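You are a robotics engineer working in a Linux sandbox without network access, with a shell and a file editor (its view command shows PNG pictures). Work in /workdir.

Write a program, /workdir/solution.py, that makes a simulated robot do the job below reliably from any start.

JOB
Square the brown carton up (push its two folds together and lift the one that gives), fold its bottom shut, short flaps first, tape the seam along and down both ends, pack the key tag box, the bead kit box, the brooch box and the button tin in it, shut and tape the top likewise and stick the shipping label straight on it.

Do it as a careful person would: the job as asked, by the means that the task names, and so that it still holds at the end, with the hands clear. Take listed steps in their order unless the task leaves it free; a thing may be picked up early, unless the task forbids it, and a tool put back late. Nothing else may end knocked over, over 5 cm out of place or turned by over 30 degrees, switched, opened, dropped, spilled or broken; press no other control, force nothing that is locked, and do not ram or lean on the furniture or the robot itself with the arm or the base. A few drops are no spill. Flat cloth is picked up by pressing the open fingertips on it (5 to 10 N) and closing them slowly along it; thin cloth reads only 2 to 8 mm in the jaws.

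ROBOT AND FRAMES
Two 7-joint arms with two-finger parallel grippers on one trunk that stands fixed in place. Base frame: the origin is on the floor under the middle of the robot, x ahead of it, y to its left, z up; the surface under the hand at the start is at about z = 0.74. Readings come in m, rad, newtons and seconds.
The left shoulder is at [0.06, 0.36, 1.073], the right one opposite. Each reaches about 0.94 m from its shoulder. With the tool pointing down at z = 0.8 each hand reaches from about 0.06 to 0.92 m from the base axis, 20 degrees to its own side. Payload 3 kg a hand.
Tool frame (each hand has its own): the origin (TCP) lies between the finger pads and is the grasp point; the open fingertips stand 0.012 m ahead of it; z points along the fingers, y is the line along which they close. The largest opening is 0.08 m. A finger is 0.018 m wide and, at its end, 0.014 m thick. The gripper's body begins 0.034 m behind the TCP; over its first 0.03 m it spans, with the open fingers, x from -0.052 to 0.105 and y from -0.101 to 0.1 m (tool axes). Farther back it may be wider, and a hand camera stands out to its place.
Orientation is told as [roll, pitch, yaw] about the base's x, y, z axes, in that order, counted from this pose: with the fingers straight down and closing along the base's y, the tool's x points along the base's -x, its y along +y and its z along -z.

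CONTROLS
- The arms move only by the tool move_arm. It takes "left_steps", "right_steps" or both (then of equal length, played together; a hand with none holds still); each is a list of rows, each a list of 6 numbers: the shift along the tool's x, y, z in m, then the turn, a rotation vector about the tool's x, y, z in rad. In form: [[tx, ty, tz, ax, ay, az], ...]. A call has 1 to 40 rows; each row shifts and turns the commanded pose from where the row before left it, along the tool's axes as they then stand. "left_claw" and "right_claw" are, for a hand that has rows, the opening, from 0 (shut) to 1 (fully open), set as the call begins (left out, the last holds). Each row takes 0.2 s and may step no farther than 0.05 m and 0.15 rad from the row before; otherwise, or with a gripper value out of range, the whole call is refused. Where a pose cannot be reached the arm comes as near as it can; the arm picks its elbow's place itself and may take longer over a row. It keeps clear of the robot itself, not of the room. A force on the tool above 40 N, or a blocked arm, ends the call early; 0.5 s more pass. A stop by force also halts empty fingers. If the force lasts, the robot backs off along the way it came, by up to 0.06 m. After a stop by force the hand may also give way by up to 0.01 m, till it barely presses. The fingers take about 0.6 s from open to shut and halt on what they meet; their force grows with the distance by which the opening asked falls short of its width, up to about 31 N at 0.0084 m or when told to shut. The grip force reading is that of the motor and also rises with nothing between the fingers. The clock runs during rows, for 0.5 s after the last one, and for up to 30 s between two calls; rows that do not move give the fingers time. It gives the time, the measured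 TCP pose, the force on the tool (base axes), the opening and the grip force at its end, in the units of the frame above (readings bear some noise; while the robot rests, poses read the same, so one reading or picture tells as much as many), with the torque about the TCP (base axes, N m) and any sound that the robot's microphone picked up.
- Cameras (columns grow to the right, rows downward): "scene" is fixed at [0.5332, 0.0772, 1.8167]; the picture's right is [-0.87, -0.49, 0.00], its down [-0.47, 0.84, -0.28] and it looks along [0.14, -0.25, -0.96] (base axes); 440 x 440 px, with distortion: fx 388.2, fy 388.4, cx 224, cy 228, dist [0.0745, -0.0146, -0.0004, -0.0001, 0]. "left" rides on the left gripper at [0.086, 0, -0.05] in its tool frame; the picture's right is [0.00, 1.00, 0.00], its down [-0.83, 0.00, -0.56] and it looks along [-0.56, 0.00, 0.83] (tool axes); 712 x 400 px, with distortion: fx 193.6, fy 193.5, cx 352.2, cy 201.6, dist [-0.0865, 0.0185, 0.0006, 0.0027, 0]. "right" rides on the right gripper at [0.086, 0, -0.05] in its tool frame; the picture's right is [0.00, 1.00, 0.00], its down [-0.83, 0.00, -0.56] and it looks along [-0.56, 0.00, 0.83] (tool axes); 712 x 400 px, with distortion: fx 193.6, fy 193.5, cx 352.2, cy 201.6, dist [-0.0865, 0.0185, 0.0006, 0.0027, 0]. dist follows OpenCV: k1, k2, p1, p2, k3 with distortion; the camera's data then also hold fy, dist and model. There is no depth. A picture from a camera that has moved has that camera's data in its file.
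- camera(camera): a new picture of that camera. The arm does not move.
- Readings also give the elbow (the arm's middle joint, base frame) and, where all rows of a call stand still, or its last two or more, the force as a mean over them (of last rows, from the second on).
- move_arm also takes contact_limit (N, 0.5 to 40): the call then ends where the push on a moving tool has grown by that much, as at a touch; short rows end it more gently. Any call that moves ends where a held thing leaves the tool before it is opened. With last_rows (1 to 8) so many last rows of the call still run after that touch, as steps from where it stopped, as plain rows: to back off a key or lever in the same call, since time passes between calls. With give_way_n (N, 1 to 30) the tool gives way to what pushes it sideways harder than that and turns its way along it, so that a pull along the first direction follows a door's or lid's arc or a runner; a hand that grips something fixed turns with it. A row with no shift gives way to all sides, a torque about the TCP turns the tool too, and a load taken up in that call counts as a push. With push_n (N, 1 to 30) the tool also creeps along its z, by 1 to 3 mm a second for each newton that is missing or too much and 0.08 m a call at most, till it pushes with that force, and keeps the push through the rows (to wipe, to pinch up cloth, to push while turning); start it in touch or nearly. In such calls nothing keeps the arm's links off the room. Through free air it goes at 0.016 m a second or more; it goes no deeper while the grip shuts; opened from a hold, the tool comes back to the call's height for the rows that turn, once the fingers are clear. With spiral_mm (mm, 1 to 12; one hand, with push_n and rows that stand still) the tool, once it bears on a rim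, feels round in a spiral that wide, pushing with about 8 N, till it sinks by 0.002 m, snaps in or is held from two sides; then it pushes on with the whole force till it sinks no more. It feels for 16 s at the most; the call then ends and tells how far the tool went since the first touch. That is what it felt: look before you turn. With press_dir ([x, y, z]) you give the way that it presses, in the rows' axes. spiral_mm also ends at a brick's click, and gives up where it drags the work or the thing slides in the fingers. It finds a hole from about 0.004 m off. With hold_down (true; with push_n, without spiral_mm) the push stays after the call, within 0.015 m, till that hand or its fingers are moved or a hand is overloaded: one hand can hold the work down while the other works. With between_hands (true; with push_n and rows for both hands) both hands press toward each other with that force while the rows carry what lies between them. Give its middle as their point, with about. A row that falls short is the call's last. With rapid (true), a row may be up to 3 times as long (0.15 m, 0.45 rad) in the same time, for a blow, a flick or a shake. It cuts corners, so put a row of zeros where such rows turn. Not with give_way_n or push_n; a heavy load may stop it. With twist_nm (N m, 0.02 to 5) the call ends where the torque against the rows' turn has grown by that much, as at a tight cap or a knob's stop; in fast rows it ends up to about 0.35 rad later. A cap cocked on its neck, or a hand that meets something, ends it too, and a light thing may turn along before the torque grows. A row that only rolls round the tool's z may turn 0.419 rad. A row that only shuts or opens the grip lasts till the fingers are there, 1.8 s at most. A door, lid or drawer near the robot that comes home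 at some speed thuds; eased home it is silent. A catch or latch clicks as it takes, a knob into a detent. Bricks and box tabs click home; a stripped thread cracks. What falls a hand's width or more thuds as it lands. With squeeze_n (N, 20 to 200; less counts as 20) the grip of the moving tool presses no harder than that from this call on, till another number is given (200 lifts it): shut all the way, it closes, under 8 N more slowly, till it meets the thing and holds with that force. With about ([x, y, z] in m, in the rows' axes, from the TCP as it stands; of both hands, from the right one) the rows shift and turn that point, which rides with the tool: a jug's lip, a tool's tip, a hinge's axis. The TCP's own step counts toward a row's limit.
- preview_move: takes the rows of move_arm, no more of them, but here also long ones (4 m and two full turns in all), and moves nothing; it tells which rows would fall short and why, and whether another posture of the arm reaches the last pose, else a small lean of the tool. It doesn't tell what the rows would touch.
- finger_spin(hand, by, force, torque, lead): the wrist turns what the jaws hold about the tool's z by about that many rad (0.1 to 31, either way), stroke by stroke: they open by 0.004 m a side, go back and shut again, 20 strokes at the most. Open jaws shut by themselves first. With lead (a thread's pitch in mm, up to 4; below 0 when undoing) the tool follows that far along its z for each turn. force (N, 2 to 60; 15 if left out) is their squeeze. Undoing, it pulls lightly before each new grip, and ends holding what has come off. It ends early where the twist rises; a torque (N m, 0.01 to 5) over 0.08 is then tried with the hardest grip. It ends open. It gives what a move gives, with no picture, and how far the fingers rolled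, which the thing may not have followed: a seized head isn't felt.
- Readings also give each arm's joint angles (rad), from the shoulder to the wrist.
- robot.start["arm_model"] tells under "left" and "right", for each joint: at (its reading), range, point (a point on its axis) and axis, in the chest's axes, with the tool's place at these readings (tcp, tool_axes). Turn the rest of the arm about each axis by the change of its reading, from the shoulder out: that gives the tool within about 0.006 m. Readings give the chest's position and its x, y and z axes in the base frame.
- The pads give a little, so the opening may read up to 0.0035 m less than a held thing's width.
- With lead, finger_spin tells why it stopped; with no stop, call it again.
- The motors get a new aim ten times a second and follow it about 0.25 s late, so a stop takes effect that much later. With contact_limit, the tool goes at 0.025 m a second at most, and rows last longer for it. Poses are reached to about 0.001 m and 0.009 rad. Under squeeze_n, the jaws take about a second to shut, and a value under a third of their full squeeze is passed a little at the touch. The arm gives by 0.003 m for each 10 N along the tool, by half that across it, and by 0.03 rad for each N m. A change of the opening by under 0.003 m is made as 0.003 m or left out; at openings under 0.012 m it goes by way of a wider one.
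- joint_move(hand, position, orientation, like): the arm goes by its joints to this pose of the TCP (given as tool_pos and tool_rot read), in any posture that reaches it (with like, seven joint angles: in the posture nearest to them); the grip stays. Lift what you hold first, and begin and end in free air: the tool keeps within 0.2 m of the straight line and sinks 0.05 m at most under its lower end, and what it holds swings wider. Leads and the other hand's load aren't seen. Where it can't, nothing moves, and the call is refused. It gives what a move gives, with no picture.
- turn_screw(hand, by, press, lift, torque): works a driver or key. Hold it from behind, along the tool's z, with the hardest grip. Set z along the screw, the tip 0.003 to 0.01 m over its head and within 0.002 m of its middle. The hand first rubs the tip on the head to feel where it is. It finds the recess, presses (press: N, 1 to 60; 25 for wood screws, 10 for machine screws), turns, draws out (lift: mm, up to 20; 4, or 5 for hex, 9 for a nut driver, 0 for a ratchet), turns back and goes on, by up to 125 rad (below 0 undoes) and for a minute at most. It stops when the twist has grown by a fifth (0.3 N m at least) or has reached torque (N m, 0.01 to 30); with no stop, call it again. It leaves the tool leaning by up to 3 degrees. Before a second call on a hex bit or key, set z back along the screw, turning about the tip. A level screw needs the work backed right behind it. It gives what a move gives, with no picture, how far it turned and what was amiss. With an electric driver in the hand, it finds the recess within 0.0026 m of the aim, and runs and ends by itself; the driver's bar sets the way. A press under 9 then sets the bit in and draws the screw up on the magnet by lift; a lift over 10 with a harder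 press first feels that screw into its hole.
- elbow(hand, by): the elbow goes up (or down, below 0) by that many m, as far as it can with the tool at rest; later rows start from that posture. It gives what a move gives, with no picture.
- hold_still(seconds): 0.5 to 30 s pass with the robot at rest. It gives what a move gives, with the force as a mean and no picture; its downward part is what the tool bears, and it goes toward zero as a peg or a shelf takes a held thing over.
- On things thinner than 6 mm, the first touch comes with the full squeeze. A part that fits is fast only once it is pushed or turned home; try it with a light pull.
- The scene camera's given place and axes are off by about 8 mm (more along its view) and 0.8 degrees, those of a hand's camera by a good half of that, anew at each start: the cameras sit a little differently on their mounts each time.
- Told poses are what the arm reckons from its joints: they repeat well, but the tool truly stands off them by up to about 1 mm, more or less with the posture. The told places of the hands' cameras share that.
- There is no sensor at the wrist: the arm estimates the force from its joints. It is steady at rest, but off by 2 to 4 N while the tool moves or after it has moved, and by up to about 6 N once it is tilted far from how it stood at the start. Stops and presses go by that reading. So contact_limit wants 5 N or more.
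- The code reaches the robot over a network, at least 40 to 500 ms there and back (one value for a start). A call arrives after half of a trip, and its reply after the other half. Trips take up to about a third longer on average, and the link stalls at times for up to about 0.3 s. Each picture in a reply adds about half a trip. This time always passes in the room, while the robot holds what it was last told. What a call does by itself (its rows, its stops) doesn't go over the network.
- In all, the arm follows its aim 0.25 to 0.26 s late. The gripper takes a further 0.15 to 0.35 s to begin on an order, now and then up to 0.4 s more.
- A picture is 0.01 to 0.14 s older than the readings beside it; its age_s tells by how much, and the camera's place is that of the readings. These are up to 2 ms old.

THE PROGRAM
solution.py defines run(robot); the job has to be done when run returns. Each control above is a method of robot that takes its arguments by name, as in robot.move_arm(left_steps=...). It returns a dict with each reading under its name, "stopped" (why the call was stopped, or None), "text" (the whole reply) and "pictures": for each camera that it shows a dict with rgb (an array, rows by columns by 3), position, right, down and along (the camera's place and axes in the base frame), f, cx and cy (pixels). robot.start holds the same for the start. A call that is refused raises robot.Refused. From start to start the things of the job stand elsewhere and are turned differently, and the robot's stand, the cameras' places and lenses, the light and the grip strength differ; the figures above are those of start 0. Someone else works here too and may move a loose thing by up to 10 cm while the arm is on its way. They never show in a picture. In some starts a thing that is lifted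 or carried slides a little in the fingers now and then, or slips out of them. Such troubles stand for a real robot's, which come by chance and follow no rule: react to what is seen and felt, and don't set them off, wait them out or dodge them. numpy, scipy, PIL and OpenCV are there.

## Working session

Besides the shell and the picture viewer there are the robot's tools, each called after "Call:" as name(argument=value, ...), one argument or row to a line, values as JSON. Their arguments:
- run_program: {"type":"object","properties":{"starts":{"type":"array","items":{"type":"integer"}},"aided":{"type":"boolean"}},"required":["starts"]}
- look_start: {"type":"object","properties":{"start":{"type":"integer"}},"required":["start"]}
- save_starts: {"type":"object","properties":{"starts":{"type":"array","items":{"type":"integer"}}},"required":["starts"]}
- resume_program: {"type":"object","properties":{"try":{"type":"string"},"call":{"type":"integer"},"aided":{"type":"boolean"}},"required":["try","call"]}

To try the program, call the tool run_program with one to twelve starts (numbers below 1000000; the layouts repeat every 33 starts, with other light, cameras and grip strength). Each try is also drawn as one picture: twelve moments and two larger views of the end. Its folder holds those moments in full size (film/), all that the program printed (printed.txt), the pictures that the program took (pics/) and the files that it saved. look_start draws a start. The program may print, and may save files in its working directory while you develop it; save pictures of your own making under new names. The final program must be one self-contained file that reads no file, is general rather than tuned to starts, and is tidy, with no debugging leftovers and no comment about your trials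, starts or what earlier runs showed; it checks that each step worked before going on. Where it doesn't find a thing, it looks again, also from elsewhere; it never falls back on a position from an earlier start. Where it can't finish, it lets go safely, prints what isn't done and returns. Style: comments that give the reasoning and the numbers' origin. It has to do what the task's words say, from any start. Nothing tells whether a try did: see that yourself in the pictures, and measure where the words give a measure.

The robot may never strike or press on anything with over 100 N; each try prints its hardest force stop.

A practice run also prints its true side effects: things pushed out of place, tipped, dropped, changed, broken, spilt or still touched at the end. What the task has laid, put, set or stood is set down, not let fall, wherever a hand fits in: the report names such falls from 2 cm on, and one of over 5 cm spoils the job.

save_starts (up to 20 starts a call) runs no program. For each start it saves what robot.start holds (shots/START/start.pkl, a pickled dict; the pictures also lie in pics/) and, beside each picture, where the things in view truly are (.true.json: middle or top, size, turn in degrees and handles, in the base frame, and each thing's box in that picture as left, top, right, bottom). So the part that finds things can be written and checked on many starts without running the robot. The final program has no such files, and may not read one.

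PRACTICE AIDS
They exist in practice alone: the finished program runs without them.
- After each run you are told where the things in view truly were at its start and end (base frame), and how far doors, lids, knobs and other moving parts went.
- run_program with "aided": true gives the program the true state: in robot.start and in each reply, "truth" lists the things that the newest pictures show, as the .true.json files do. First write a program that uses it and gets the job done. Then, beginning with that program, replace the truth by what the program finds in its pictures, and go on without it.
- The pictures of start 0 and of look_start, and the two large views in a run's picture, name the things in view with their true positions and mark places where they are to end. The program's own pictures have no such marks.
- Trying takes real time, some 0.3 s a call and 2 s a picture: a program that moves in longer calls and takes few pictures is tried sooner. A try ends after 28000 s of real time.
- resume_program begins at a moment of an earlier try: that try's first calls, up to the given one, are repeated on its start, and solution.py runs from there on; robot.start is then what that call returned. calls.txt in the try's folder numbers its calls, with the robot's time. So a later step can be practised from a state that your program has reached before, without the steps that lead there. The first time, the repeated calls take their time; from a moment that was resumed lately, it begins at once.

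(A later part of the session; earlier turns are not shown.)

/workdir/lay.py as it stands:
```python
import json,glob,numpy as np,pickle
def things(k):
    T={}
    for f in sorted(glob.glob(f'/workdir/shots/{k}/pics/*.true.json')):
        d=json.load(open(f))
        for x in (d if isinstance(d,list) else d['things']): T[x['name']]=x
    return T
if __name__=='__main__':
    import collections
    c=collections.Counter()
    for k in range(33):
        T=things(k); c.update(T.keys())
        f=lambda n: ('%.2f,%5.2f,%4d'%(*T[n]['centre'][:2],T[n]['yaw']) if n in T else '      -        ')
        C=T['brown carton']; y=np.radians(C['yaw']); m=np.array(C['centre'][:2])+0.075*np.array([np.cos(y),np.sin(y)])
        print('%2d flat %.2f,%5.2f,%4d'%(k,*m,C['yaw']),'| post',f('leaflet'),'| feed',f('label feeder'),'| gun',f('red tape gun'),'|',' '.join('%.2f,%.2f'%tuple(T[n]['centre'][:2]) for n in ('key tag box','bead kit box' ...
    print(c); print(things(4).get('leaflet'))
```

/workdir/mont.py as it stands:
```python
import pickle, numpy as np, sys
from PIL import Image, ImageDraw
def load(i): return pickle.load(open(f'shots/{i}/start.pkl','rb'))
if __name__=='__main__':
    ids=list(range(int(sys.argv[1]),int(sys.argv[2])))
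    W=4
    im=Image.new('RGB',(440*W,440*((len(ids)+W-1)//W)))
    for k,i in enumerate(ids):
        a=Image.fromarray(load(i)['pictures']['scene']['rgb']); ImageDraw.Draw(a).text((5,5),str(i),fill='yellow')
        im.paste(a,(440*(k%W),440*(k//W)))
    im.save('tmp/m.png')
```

```bash
cd /workdir && for i in 9 11 16 17 18 19 20 21 22; do echo "--- e$i"; cat dev/e$i.py; done; ls runs | tail -30; python3 -c "
import json
for c in ('scene','left','right'):
  for t in json.load(open(f'shots/4/pics/000_{c}.true.json'))['things']: print(c,t)
" | cut -c1-420
```

```text
--- e9
def run(robot):
    b=Arms(robot)
    t=b.truth['brown carton']
    C=pose((*t['centre'][:2],TABLE),Rz(t['yaw']))   # x: left fold -> right fold, y: to the top flaps
    ex=C[:3,0]; ey=C[:3,1]
    def Lp(x,z): return tip_pose(at(C,(x,0,z)),axes(-UP,-ex),(-0.009,0,0.012))
    def Rp(x,z,tilt):
        R=axes(-UP*cosd(tilt)-ex*sind(tilt),-ex)
        return tip_pose(at(C,(x,0,z+0.018*sind(max(tilt,0)))),R,(0.009,0,0.012))
    b.move(left=Lp(-0.122,0.08),right=Rp(0.275,0.08,0),claw={'left':0.04,'right':0.04})
    b.move(left=Lp(-0.122,0.001),right=Rp(0.275,0.001,0),step=0.01)
    b.move(left=Lp(-0.111+0.003,0.001),right=Rp(0.261-0.003,0.001,0),step=0.004)
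    z=0.04
    xl=0.261-np.sqrt(0.372**2-z**2)
    b.move(left=Lp(xl+0.003,0.001+z),right=Rp(0.261-0.003,0.001,0),step=0.005)
    for pre in (0.006,0.008,0.010,0.012,0.014):
        b.move(left=Lp(xl+pre,0.001+z),right=Rp(0.261-pre,0.001,0),step=0.004); b.tell()
    def shift(a): return 0.11*(1-cosd(a))
    def at_angle(a,pre=0.004):
        sh=shift(a)
        return Lp(0.111+pre-sh-0.222*cosd(a),0.22*sind(a)-0.002),Rp(0.261-pre-sh+CARD*sind(a),0.001,max(0,a-28))
    b.move(**pairs([at_angle(20,0.010),at_angle(30,0.005)]),step=0.01); b.tell()
    b.move(**pairs([at_angle(a) for a in (40,50,60)]),step=0.01); b.tell()
    TH=80
    b.move(**pairs([at_angle(70,0.003),at_angle(TH,0.002)]),step=0.01); b.tell(); b.tell('right')
    b.move(right=shifted(b.aim['right'],ex*0.01+UP*0.002),step=0.003); b.tell()
    b.move(right=shifted(b.aim['right'],ex*0.05+UP*0.08))
    xb=-ex*cosd(TH)+UP*sind(TH); yb=-ex*sind(TH)-UP*cosd(TH)
    B=pose(at(C,(0.111-shift(TH)+WID/2,0,CARD))+xb*LEN/2,np.column_stack([xb,yb,-ey]))
    log('B',B[:3,3])
    pre=flap_grip(B,-1,TH,0,back=0.07)
    b.move(right=[shifted(pre,ex*0.1+UP*0.03),pre],claw={'right':0.06}); log(b.joints('right')); b.tell('right')
    b.move(right=flap_grip(B,-1,TH),step=0.015)
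    b.grip('right',0); b.tell()
    b.move(left=shifted(b.aim['left'],UP*0.03-ex*0.03),step=0.01); b.tell()
    b.move(left=pose((0.5,0.2,1.1),R0))
    B1=shifted(B,UP*0.10); Bu=pose((0.6,-0.17,0.95),np.eye(3))
    b.move(right=flap_grip(B1,-1,TH),step=0.015); b.tell()
    b.move(right=[flap_grip(blend(B1,Bu,k/10),-1,TH) for k in range(1,11)],step=0.02,spin=5); b.tell()
    Bd=pose((0.6,-0.17,TABLE+FLAP+HGT/2),np.eye(3))
    b.move(right=flap_grip(Bd,-1,TH),step=0.01); b.tell()
    for n in b.fresh: log(b.truth[n]) if 'wall' in n else 0
--- e11
def run(robot):
    b=Arms(robot)
    b.move(left=shifted(b.aim['left'],vec(0,0.05,0.15)),right=shifted(b.aim['right'],vec(0,-0.05,0.15)))
    b.tell()
    B,th=true_box(b); log(B[:3,3],B[:3,0],th)
    def both(B,th,splay=0,back=0,lift=0): return shifted(flap_grip(B,1,th,splay,back=back),UP*lift),shifted(flap_grip(B,-1,th,splay,back=back),UP*lift)
    def oblique(B,th,s,lean,back):
        G=flap_grip(B,s,th,0); return about(G[:3,3],B[:3,0],-s*lean)@G@pose((0,0,-back))
    b.move(left=oblique(B,th,1,25,0.10),right=oblique(B,th,-1,25,0.10),claw={'left':0.06,'right':0.06})
    log(b.joints('left'),b.joints('right'))
    b.move(left=oblique(B,th,1,25,0.0),right=oblique(B,th,-1,25,0.0),step=0.015)
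    b.move(**pairs([both(B,th,25)]),step=0.005,claw={'left':0,'right':0},dwell=2); b.tell()
    B2=pose((0.62,-0.17,B[2,3]+0.003),np.eye(3))
    b.move(**pairs([both(blend(B,B2,k/3),th+(90-th)*k/3,30) for k in (1,2,3)]),step=0.01); b.tell()
    for top in (140,150,160):
        b.move(**pairs([both(B2,a,30) for a in range(100,top+1,10)]),step=0.015); b.tell()
        b.move(**pairs([both(B2,a,30) for a in range(top-10,89,-10)]),step=0.015)
        B3=shifted(B2,-UP*0.003)
        b.move(**pairs([both(B3,90,30)]),step=0.003)
        b.move(left=oblique(B3,90,1,25,0.0),right=oblique(B3,90,-1,25,0.0),claw={'left':0.06,'right':0.06},step=0.005,dwell=5); b.tell('scene','free %d'%top)
        if top<160:
            B,th=true_box(b)
            b.move(left=oblique(B,th,1,25,0.0),right=oblique(B,th,-1,25,0.0),step=0.015)
            b.move(**pairs([both(B,th,25)]),step=0.005,claw={'left':0,'right':0},dwell=2)
            b.move(**pairs([both(blend(B,B2,k/3),th+(90-th)*k/3,30) for k in (1,2,3)]),step=0.01)
    b.move(left=oblique(B3,90,1,25,0.1),right=oblique(B3,90,-1,25,0.1)); b.tell()
--- e16
def run(robot):
    b=Arms(robot)
    B=pose((0.62,-0.17,0.866),np.eye(3))
    def both(sp,back=0): return flap_grip(B,1,90,sp,back=back),flap_grip(B,-1,90,sp,back=back)
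    b.move(**pairs([both(22)]),step=0.01)
    b.move(**pairs([both(22)]),claw={'left':0.04,'right':0.04},dwell=4)
    b.move(**pairs([both(22,0.08)]))
    b.move(left=pose((0.5,0.2,1.1),R0),right=shifted(b.aim['right'],vec(0,-0.05,0.05))); b.tell()
    B,th=true_box(b); log(B[:3,3],B[:3,0],th)
    for e in (1,-1):
        b.move(right=shifted(edge_push(B,e,0),UP*0.05),claw={'right':0}); fix_posture(b,'right'); log(b.joints('right'))
        b.move(right=edge_push(B,e,0),step=0.01); b.tell()
        for seg in (range(5,31,5),range(35,61,5)):
            b.move(right=[edge_push(B,e,a) for a in seg],step=0.01); b.tell()
        b.move(right=[short_push(B,e,a,r=np.interp(a,(65,90,135),(0.06,0.045,0.036)),lean=20,y=0.008) for a in range(65,91,5)],step=0.01); b.tell()
        b.move(right=[short_push(B,e,a,r=np.interp(a,(65,90,135),(0.06,0.045,0.036)),lean=20,y=0.008) for a in range(95,136,5)],step=0.01); b.tell()
        b.move(right=shifted(b.aim['right'],UP*0.13),step=0.015); b.tell()
        B,th=true_box(b); log(B[:3,3],B[:3,0],th)
    def lp(a,s): return long_push(B,s,a,r=np.interp(a,(0,90),(0.055,0.04)),tilt=60)
    P=[lp(-15,s) for s in (1,-1)]
    b.move(left=shifted(P[0],vec(0,0.04,0.08)),right=shifted(P[1],vec(0,-0.04,0.08)),claw={'left':0.08,'right':0.08})
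    log(b.joints('left'),b.joints('right'))
    b.move(left=shifted(P[0],vec(0,0.02,0.0)),right=shifted(P[1],vec(0,-0.02,0.0))); b.tell()
    for seg in (range(-15,1,5),range(5,21,5),range(25,46,5),range(50,81,5),(85,90),(95,)):
        b.move(**pairs([[lp(a,s) for s in (1,-1)] for a in seg]),step=0.012); b.tell()
    b.move(left=shifted(b.aim['left'],vec(0,0.05,0.1)),right=shifted(b.aim['right'],vec(0,-0.05,0.1)),step=0.015); b.tell()
    b.tell('right')
--- e17
def run(robot):
    b=Arms(robot); b.tell()
    B,th=true_box(b); log(B[:3,3],B[:3,0],th)
    def sp(e,a): return short_push(B,e,a,r=0.036,lean=20,y=0.008)
    for e,holds in ((-1,(0,0,10,30)),(1,(30,))):
        for hold in holds:
            b.move(right=shifted(sp(e,55),UP*0.05)); fix_posture(b,'right')
            b.move(right=[sp(e,a) for a in range(55,141,5)],step=0.01)
            if hold: b.wait(hold)
            b.tell('scene','held %d'%hold)
            b.move(right=[sp(e,a) for a in range(135,54,-10)],step=0.01)
            b.move(right=shifted(b.aim['right'],UP*0.1)); b.tell('scene','free')
    B,th=true_box(b); log(B[:3,3],B[:3,0],th)
    def lp(a,s): return long_push(B,s,a,r=0.045,tilt=60)
    P=[lp(-15,s) for s in (1,-1)]
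    b.move(left=shifted(P[0],vec(0,0.04,0.08)),right=shifted(P[1],vec(0,-0.04,0.08)),claw={'left':0.08,'right':0.08})
    b.move(left=shifted(P[0],vec(0,0.02,0.0)),right=shifted(P[1],vec(0,-0.02,0.0))); b.tell()
    for seg in (range(-15,1,5),range(5,21,5),(25,30),range(35,46,5),range(50,81,5),(85,90),(95,)):
        b.move(**pairs([[lp(a,s) for s in (1,-1)] for a in seg]),step=0.012); b.tell()
    b.move(left=shifted(b.aim['left'],vec(0,0.05,0.1)),right=shifted(b.aim['right'],vec(0,-0.05,0.1)),step=0.015); b.tell()
    b.tell('right')
--- e18
def run(robot):
    b=Arms(robot); b.tell()
    B,th=true_box(b); log(B[:3,3],B[:3,0],th)
    def lp(a,s): return long_push(B,s,a,r=0.045,tilt=np.interp(a,(40,65),(60,40)))
    for seg in (range(45,81,5),(85,90),(95,),(100,)):
        b.move(**pairs([[lp(a,s) for s in (1,-1)] for a in seg]),step=0.012); b.tell()
    b.move(**pairs([[lp(a,s) for s in (1,-1)] for a in range(90,39,-10)]),step=0.012)
    b.move(left=shifted(b.aim['left'],vec(0,0.05,0.1)),right=shifted(b.aim['right'],vec(0,-0.05,0.1)),step=0.015); b.tell()
    b.tell('right')
--- e19
def run(robot):
    b=Arms(robot)
    b.move(right=pose((0.55,-0.45,1.05),R0),left=pose((0.5,0.15,1.1),R0))
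    b.move(left=pose((0.45,0.1,1.1),Rz(-100)@R0)); b.tell(); b.tell('right')
    B,th=true_box(b); log(B[:3,3],B[:3,0],th)
    t=b.truth['red tape gun']
    G=pose((*t['centre'][:2],TABLE+0.029),Rz(t['yaw'])); H=GUN_GRIP
    b.move(right=shifted(G@H,UP*0.08),claw={'right':0.05})
    b.move(right=G@H,step=0.015)
    b.grip('right',0.0)
    b.move(right=shifted(G@H,UP*0.2),step=0.02); b.tell(); log(b.truth['red tape gun'])
    b.move(left=[pose((0.45,0.0,1.1),Rz(-170)@R0),hold_both(B,-0.06,0.08)],claw={'left':0.08}); log(b.joints('left'))
    b.move(left=hold_both(B,-0.06,-0.001),step=0.008); b.tell('left')
    b.move(right=[gun_at(B,END+0.05,0.05,30,y=-0.15),gun_at(B,END+0.04,0.03,0)],step=0.03); log(b.joints('right'))
    b.move(right=gun_at(B,END+RR+0.005,TOP-0.06,0),step=0.02); b.tell('left')
    b.move(right=gun_at(B,END+RR-0.003,TOP-0.06,0),step=0.003); b.tell('left')
    b.move(right=gun_at(B,END+RR-0.003,TOP-0.03,0),step=0.005); b.tell('left')
    b.move(right=gun_at(B,END+RR-0.003,TOP,0),step=0.005); b.tell('left')
    b.move(right=[gun_at(B,END+(RR-0.003)*cosd(a),TOP+(RR-0.003)*sind(a),a/9) for a in range(10,91,10)],step=0.005); b.tell('left')
    b.move(right=gun_at(B,END-0.04,TOP+RR-0.003,15),step=0.005); b.tell('left')
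    b.move(right=gun_at(B,END-0.07,TOP+RR-0.003,15),step=0.005); b.tell('left'); b.tell('scene'); b.tell('right')
--- e20
def run(robot):
    b=Arms(robot); b.strict=False
    b.tell(); 
    B=pose((0.6145,-0.152,0.866))
    b.move(right=gun_at(B,END-0.09,TOP+RR-0.003,20),step=0.005); b.tell('left')
    b.move(left=shifted(b.aim['left'],UP*0.03),step=0.005); b.tell('left')
    # watch from the left side
    b.move(left=[shifted(b.aim['left'],vec(-0.08,0.1,0.08)),pose((0.50,0.04,1.0),axes((0.3,-0.8,-0.5),(0,0,1)))]); b.tell('left'); log(b.joints('left'))
    for x,l in ((0.0,25),(-0.04,35),(-0.08,45),(-END,55)):
        b.move(right=gun_at(B,x,TOP+RR-0.003,l),step=0.005,spin=2); b.tell('left'); log(b.joints('right'))
    b.move(right=[gun_at(B,-END-(RR-0.002)*sind(a),TOP+(RR-0.002)*cosd(a),55+a/9) for a in range(10,91,10)],step=0.005); b.tell('left')
    b.move(right=gun_at(B,-END-RR+0.002,TOP-0.03,65),step=0.005); b.tell('left'); log(b.joints('right'))
    b.move(right=gun_at(B,-END-RR+0.002,TOP-0.06,65),step=0.005); b.tell('left'); b.tell('scene')
--- e21
def run(robot):
    b=Arms(robot); b.strict=False
    B=pose((0.6215,-0.1535,0.866))
    b.move(right=gun_at(B,-END-RR-0.005,TOP+0.003,50),step=0.01,spin=3)
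    b.jump('left',pose((0.55,0.1,1.05),Rz(-90)@R0),like=(0,0.3,0,1.8,0,1.2,-1.5))
    b.move(left=pose((0.76,0.04,0.99),Rz(-140)@R0)); b.tell('left')
    b.move(left=pose((0.6,0.1,1.05),Rz(-90)@R0))
    b.move(left=hold_side(B,-0.02,0.04),claw={'left':0.06}); log(b.joints('left'))
    b.move(left=hold_side(B,-0.02,-0.005),step=0.008); b.tell('left')
    b.move(right=gun_at(B,-END-RR+0.004,TOP-0.005,50),step=0.005); b.tell('left')
    b.move(right=gun_at(B,-END-RR+0.004,TOP-0.03,50),step=0.005); b.tell('left'); log(b.joints('right'))
    b.move(right=gun_at(B,-END-RR+0.004,TOP-0.06,50),step=0.005); b.tell('left'); log(b.joints('right'))
    for l in (42,34,26):
        b.move(right=gun_at(B,-END-RR+0.002,TOP-0.06,l),spin=1.5); b.tell('left')
    b.move(right=gun_at(B,-END-RR-0.02,TOP-0.06,26),step=0.004); b.tell('left')
    b.move(right=gun_at(B,-END-RR-0.04,TOP-0.06,26),step=0.004); b.tell('left'); b.tell('scene')
--- e22
def run(robot):
    b=Arms(robot); b.strict=False
    B=pose((0.6215,-0.1535,0.866))
    b.move(left=hold_side(B,-0.02,-0.011),step=0.003)
    for d in (0.004,0.006,0.008,0.010):
        b.move(right=gun_at(B,-END-RR+d,TOP-0.012,52),step=0.005)
    for z in (0.02,0.03,0.04,0.05,0.06):
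        b.move(right=gun_at(B,-END-RR+0.010,TOP-z,52),step=0.005)
    b.tell('left')
    for l in (48,45,42,39,36,33):
        b.move(right=gun_at(B,-END-RR+0.008,TOP-0.06,l),spin=1.5)
    b.move(right=gun_at(B,-END-RR-0.02,TOP-0.05,40),step=0.004); b.tell('left')
    b.move(left=hold_side(B,-0.02,0.1))
    b.move(right=gun_at(B,-END-RR-0.02,TOP+0.05,20,y=-0.2))
    b.move(left=pose((0.42,-0.06,0.98),axes((0.4,-0.2,-0.8),(-1,0,0)))); b.tell('left'); b.tell('scene')
014_start4
015_start4
016_start4
017_start4
018_start4
019_start4
020_start4
021_start4
022_start4
023_start4
024_start4
025_start4
026_start4
027_start4
028_start4
029_start4
030_start4
031_start4
032_start4
033_start4
034_start4
035_start4
036_start4
037_start12
037_start25
037_start4
038_start4
039_start4
040_start4
041_start4
scene {'name': 'brown carton', 'centre': [0.578, -0.154, 0.742], 'size': [0.22, 0.101, 0.004], 'yaw': -99.0, 'tilt': 0, 'foot_top_z': [0.74, 0.743]}
scene {'name': 'key tag box', 'centre': [0.502, 0.026, 0.754], 'size': [0.09, 0.045, 0.028], 'yaw': -16.0, 'tilt': 0, 'foot_top_z': [0.74, 0.768], 'box': [163, 287, 193, 334]}
scene {'name': 'brown carton inside', 'top': [0.533, -0.147, 0.818], 'size': [0.208, 0.138], 'yaw': -99.0}
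scene {'name': 'bead kit box', 'centre': [0.46, 0.125, 0.757], 'size': [0.085, 0.048, 0.034], 'yaw': -90.0, 'tilt': 0, 'foot_top_z': [0.74, 0.774], 'box': [122, 329, 170, 372]}
scene {'name': 'brooch box', 'centre': [0.652, 0.025, 0.756], 'size': [0.06, 0.05, 0.032], 'yaw': 80.0, 'tilt': 0, 'foot_top_z': [0.74, 0.772], 'box': [132, 239, 164, 270]}
scene {'name': 'button tin', 'centre': [0.568, 0.123, 0.754], 'size': [0.051, 0.051, 0.028], 'yaw': 123.0, 'tilt': 0, 'foot_top_z': [0.74, 0.768], 'box': [117, 294, 138, 319]}
scene {'name': 'shipping label', 'centre': [0.746, 0.017, 0.815], 'size': [0.076, 0.114, 0.0], 'yaw': -105.0, 'tilt': 0, 'foot_top_z': [0.814, 0.816], 'box': [107, 185, 150, 237]}
scene {'name': 'brown carton back wall', 'centre': [0.554, -0.302, 0.751], 'moves': 'turns', 'axis': [-0.99, 0.15, 0.0], 'pivot': [0.537, -0.411, 0.749], 'now': 178.0, 'shut_open': [90.0, 0.0], 'box': [237, 188, 339, 257]}
scene {'name': 'brown carton back top flap', 'centre': [0.642, -0.316, 0.751], 'handles': [[0.672, -0.32, 0.751]], 'moves': 'turns', 'axis': [0.15, 0.99, 0.0], 'pivot': [0.604, -0.31, 0.751], 'now': 0.0, 'shut_open': [90.0, 0.0], 'box': [226, 167, 318, 218]}
scene {'name': 'brown carton back bottom flap', 'centre': [0.467, -0.288, 0.751], 'handles': [[0.432, -0.319, 0.751]], 'moves': 'turns', 'axis': [-0.15, -0.99, 0.0], 'pivot': [0.504, -0.294, 0.751], 'now': 0.0, 'shut_open': [90.0, 0.0], 'box': [256, 224, 354, 285]}
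scene {'name': 'brown carton front top flap', 'centre': [0.665, -0.168, 0.742], 'handles': [[0.695, -0.172, 0.742]], 'moves': 'turns', 'axis': [-0.15, -0.99, 0.0], 'pivot': [0.628, -0.162, 0.742], 'now': 0.0, 'shut_open': [90.0, 0.0], 'box': [170, 195, 238, 240]}
scene {'name': 'brown carton left wall', 'centre': [0.583, -0.119, 0.748], 'moves': 'turns', 'axis': [-0.99, 0.15, 0.0], 'pivot': [0.571, -0.193, 0.749], 'now': 2.0, 'shut_open': [90.0, 0.0], 'box': [179, 221, 253, 279]}
scene {'name': 'brown carton front bottom flap', 'centre': [0.49, -0.14, 0.742], 'handles': [[0.466, -0.1, 0.742]], 'moves': 'turns', 'axis': [0.15, 0.99, 0.0], 'pivot': [0.527, -0.146, 0.742], 'now': 0.0, 'shut_open': [90.0, 0.0], 'box': [195, 257, 294, 311]}
scene {'name': 'brown carton left top flap', 'centre': [0.667, -0.132, 0.748], 'handles': [[0.696, -0.137, 0.748]], 'moves': 'turns', 'axis': [0.15, 0.99, -0.03], 'pivot': [0.629, -0.126, 0.748], 'now': 0.0, 'shut_open': [90.0, 0.0], 'box': [170, 195, 237, 243]}
scene {'name': 'label feeder', 'centre': [0.771, 0.01, 0.777], 'size': [0.12, 0.118, 0.075], 'yaw': -105.0, 'tilt': 0, 'foot_top_z': [0.74, 0.815], 'box': [96, 173, 160, 238]}
scene {'name': 'red tape gun', 'centre': [0.596, -0.574, 0.769], 'size': [0.307, 0.125, 0.058], 'yaw': 10.0, 'tilt': 0, 'foot_top_z': [0.74, 0.798], 'handles': [[0.507, -0.607, 0.769]]}
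left {'name': 'brown carton', 'centre': [0.578, -0.154, 0.742], 'size': [0.22, 0.101, 0.004], 'yaw': -99.0, 'tilt': 0, 'foot_top_z': [0.74, 0.743], 'box': [98, 106, 221, 185]}
left {'name': 'key tag box', 'centre': [0.502, 0.026, 0.754], 'size': [0.09, 0.045, 0.028], 'yaw': -16.0, 'tilt': 0, 'foot_top_z': [0.74, 0.768], 'box': [201, 45, 255, 133]}
left {'name': 'brown carton inside', 'top': [0.533, -0.147, 0.818], 'size': [0.208, 0.138], 'yaw': -99.0}
left {'name': 'bead kit box', 'centre': [0.46, 0.125, 0.757], 'size': [0.085, 0.048, 0.034], 'yaw': -90.0, 'tilt': 0, 'foot_top_z': [0.74, 0.774], 'box': [253, 22, 338, 76]}
left {'name': 'brooch box', 'centre': [0.652, 0.025, 0.756], 'size': [0.06, 0.05, 0.032], 'yaw': 80.0, 'tilt': 0, 'foot_top_z': [0.74, 0.772], 'box': [233, 170, 278, 210]}
left {'name': 'button tin', 'centre': [0.568, 0.123, 0.754], 'size': [0.051, 0.051, 0.028], 'yaw': 123.0, 'tilt': 0, 'foot_top_z': [0.74, 0.768], 'box': [288, 121, 326, 160]}
left {'name': 'shipping label', 'centre': [0.746, 0.017, 0.815], 'size': [0.076, 0.114, 0.0], 'yaw': -105.0, 'tilt': 0, 'foot_top_z': [0.814, 0.816], 'box': [229, 225, 278, 277]}
left {'name': 'brown carton back wall', 'centre': [0.554, -0.302, 0.751], 'moves': 'turns', 'axis': [-0.99, 0.15, 0.0], 'pivot': [0.537, -0.411, 0.749], 'now': 178.0, 'shut_open': [90.0, 0.0], 'box': [-50, 84, 137, 175]}
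left {'name': 'brown carton back top flap', 'centre': [0.642, -0.316, 0.751], 'handles': [[0.672, -0.32, 0.751]], 'moves': 'turns', 'axis': [0.15, 0.99, 0.0], 'pivot': [0.604, -0.31, 0.751], 'now': 0.0, 'shut_open': [90.0, 0.0], 'box': [-35, 154, 152, 210]}
left {'name': 'brown carton back bottom flap', 'centre': [0.467, -0.288, 0.751], 'handles': [[0.432, -0.319, 0.751]], 'moves': 'turns', 'axis': [-0.15, -0.99, 0.0], 'pivot': [0.504, -0.294, 0.751], 'now': 0.0, 'shut_open': [90.0, 0.0], 'box': [-74, 1, 98, 112]}
left {'name': 'brown carton front top flap', 'centre': [0.665, -0.168, 0.742], 'handles': [[0.695, -0.172, 0.742]], 'moves': 'turns', 'axis': [-0.15, -0.99, 0.0], 'pivot': [0.628, -0.162, 0.742], 'now': 0.0, 'shut_open': [90.0, 0.0], 'box': [134, 174, 225, 216]}
left {'name': 'brown carton left wall', 'centre': [0.583, -0.119, 0.748], 'moves': 'turns', 'axis': [-0.99, 0.15, 0.0], 'pivot': [0.571, -0.193, 0.749], 'now': 2.0, 'shut_open': [90.0, 0.0], 'box': [101, 110, 220, 184]}
left {'name': 'brown carton front bottom flap', 'centre': [0.49, -0.14, 0.742], 'handles': [[0.466, -0.1, 0.742]], 'moves': 'turns', 'axis': [0.15, 0.99, 0.0], 'pivot': [0.527, -0.146, 0.742], 'now': 0.0, 'shut_open': [90.0, 0.0], 'box': [-38, 11, 209, 125]}
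left {'name': 'brown carton left top flap', 'centre': [0.667, -0.132, 0.748], 'handles': [[0.696, -0.137, 0.748]], 'moves': 'turns', 'axis': [0.15, 0.99, -0.03], 'pivot': [0.629, -0.126, 0.748], 'now': 0.0, 'shut_open': [90.0, 0.0], 'box': [134, 171, 224, 216]}
left {'name': 'label feeder', 'centre': [0.771, 0.01, 0.777], 'size': [0.12, 0.118, 0.075], 'yaw': -105.0, 'tilt': 0, 'foot_top_z': [0.74, 0.815], 'box': [219, 211, 299, 285]}
left {'name': 'red tape gun', 'centre': [0.596, -0.574, 0.769], 'size': [0.307, 0.125, 0.058], 'yaw': 10.0, 'tilt': 0, 'foot_top_z': [0.74, 0.798], 'handles': [[0.507, -0.607, 0.769]], 'box': [-39, 194, -14, 236]}
right {'name': 'brown carton', 'centre': [0.578, -0.154, 0.742], 'size': [0.22, 0.101, 0.004], 'yaw': -99.0, 'tilt': 0, 'foot_top_z': [0.74, 0.743]}
right {'name': 'key tag box', 'centre': [0.502, 0.026, 0.754], 'size': [0.09, 0.045, 0.028], 'yaw': -16.0, 'tilt': 0, 'foot_top_z': [0.74, 0.768], 'box': [538, 65, 638, 141]}
right {'name': 'brown carton inside', 'top': [0.533, -0.147, 0.818], 'size': [0.208, 0.138], 'yaw': -99.0}
right {'name': 'bead kit box', 'centre': [0.46, 0.125, 0.757], 'size': [0.085, 0.048, 0.034], 'yaw': -90.0, 'tilt': 0, 'foot_top_z': [0.74, 0.774], 'box': [620, 27, 783, 96]}
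right {'name': 'brooch box', 'centre': [0.652, 0.025, 0.756], 'size': [0.06, 0.05, 0.032], 'yaw': 80.0, 'tilt': 0, 'foot_top_z': [0.74, 0.772], 'box': [507, 173, 559, 207]}
right {'name': 'button tin', 'centre': [0.568, 0.123, 0.754], 'size': [0.051, 0.051, 0.028], 'yaw': 123.0, 'tilt': 0, 'foot_top_z': [0.74, 0.768], 'box': [581, 134, 636, 166]}
right {'name': 'shipping label', 'centre': [0.746, 0.017, 0.815], 'size': [0.076, 0.114, 0.0], 'yaw': -105.0, 'tilt': 0, 'foot_top_z': [0.814, 0.816], 'box': [492, 221, 563, 268]}
right {'name': 'brown carton back wall', 'centre': [0.554, -0.302, 0.751], 'moves': 'turns', 'axis': [-0.99, 0.15, 0.0], 'pivot': [0.537, -0.411, 0.749], 'now': 178.0, 'shut_open': [90.0, 0.0], 'box': [296, 86, 447, 174]}
right {'name': 'brown carton back top flap', 'centre': [0.642, -0.316, 0.751], 'handles': [[0.672, -0.32, 0.751]], 'moves': 'turns', 'axis': [0.15, 0.99, 0.0], 'pivot': [0.604, -0.31, 0.751], 'now': 0.0, 'shut_open': [90.0, 0.0], 'box': [298, 155, 421, 207]}
right {'name': 'brown carton back bottom flap', 'centre': [0.467, -0.288, 0.751], 'handles': [[0.432, -0.319, 0.751]], 'moves': 'turns', 'axis': [-0.15, -0.99, 0.0], 'pivot': [0.504, -0.294, 0.751], 'now': 0.0, 'shut_open': [90.0, 0.0], 'box': [300, 20, 468, 114]}
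right {'name': 'brown carton front top flap', 'centre': [0.665, -0.168, 0.742], 'handles': [[0.695, -0.172, 0.742]], 'moves': 'turns', 'axis': [-0.15, -0.99, 0.0], 'pivot': [0.628, -0.162, 0.742], 'now': 0.0, 'shut_open': [90.0, 0.0], 'box': [408, 173, 472, 214]}
right {'name': 'brown carton left wall', 'centre': [0.583, -0.119, 0.748], 'moves': 'turns', 'axis': [-0.99, 0.15, 0.0], 'pivot': [0.571, -0.193, 0.749], 'now': 2.0, 'shut_open': [90.0, 0.0], 'box': [423, 115, 526, 184]}
right {'name': 'brown carton front bottom flap', 'centre': [0.49, -0.14, 0.742], 'handles': [[0.466, -0.1, 0.742]], 'moves': 'turns', 'axis': [0.15, 0.99, 0.0], 'pivot': [0.527, -0.146, 0.742], 'now': 0.0, 'shut_open': [90.0, 0.0], 'box': [442, 56, 554, 118]}
right {'name': 'brown carton left top flap', 'centre': [0.667, -0.132, 0.748], 'handles': [[0.696, -0.137, 0.748]], 'moves': 'turns', 'axis': [0.15, 0.99, -0.03], 'pivot': [0.629, -0.126, 0.748], 'now': 0.0, 'shut_open': [90.0, 0.0], 'box': [410, 172, 493, 213]}
right {'name': 'label feeder', 'centre': [0.771, 0.01, 0.777], 'size': [0.12, 0.118, 0.075], 'yaw': -105.0, 'tilt': 0, 'foot_top_z': [0.74, 0.815], 'box': [460, 209, 556, 277]}
right {'name': 'red tape gun', 'centre': [0.596, -0.574, 0.769], 'size': [0.307, 0.125, 0.058], 'yaw': 10.0, 'tilt': 0, 'foot_top_z': [0.74, 0.798], 'handles': [[0.507, -0.607, 0.769]], 'box': [111, 50, 261, 244]}
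```

View /workdir/start0/pics/000_scene.png

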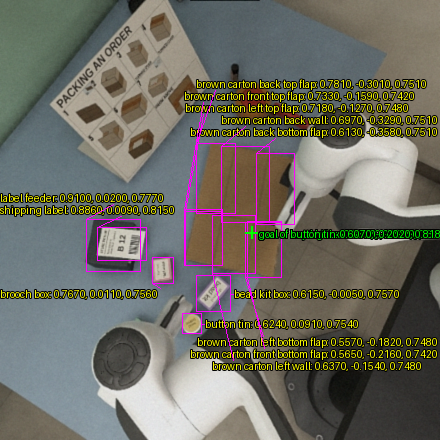

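```bash
cd /workdir && mkdir -p src old && mv k[0-9]*.py t[0-9].py lay.py mont.py old/ 2>/dev/null; ls runs/041_start4 runs/041_start4/film; cat runs/041_start4/printed.txt | tail -5; ls runs/034_start4/pics | head -30; python3 - <<'E'
import pickle
s=pickle.load(open('/workdir/shots/13/start.pkl','rb'))
print(s.keys()); print(s['text'][:1500]); print({k:v for k,v in s['pictures']['left'].items() if k!='rgb'})
E
```

```text
runs/041_start4:
calls.txt
film
film.png
log.txt
pics
printed.txt
solution.py

runs/041_start4/film:
00_398s.png
01_398s.png
02_398s.png
03_398s.png
04_398s.png
05_398s.png
06_413s.png
07_413s.png
08_413s.png
09_413s.png
10_413s.png
11_413s.png
285_left.json
285_left.png
294_left.json
294_left.png
298_left.json
298_left.png
299_scene.json
299_scene.png
dict_keys(['stopped', 'text', 'time_s', 'left_tool_pos', 'left_tool_rot', 'left_contact_force', 'left_torque', 'left_width', 'left_gripper_force', 'left_joint angles', 'left_elbow', 'right_tool_pos', 'right_tool_rot', 'right_contact_force', 'right_torque', 'right_width', 'right_gripper_force', 'right_joint angles', 'right_elbow', 'chest position', 'chest axes', 'pictures', 'arm_model'])
time_s: 0.0
left_tool_pos: [0.5338, 0.1456, 1.0492]
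left_tool_rot: [0.0, 0.0, 0.0]
left_contact_force: [0.0, 0.0, 0.0]
left_torque: [0.0, 0.0, 0.0]
left_width: 0.0802
left_gripper_force: 0.0
left_joint angles: [0.325, -0.058, 0.098, 2.196, 0.007, 1.004, 0.421]
left_elbow: [0.1178, 0.3322, 1.393]
right_tool_pos: [0.6322, -0.2557, 0.9885]
right_tool_rot: [0.0, 0.0, 0.0]
right_contact_force: [0.0, 0.0, 0.0]
right_torque: [0.0, 0.0, 0.0]
right_width: 0.0802
right_gripper_force: 0.2
right_joint angles: [0.096, 0.19, 0.087, 2.047, -0.021, 0.904, 0.194]
right_elbow: [0.1991, -0.3391, 1.368]
chest position: [0.0001, 0.0001, 1.0728]
chest axes: [[1.0, 0.0, 0.0], [0.0, 1.0, 0.0], [0.0, 0.0, 1.0]]
{'position': array([0.4492, 0.1458, 1.0998]), 'right': array([-0.0013,  1.    , -0.0023]), 'down': array([0.828 , 0.0023, 0.5608]), 'along': array([ 0.5608, -0.0012, -0.828 ]), 'f': 193.6, 'cx': 352.2, 'cy': 201.6, 'fy': 193.5, 'dist': array([-0.0865,  0.0185,  0.0006,  0.0027,  0.    ]), 'model': 'radial', 'age_s': 0.024}
```

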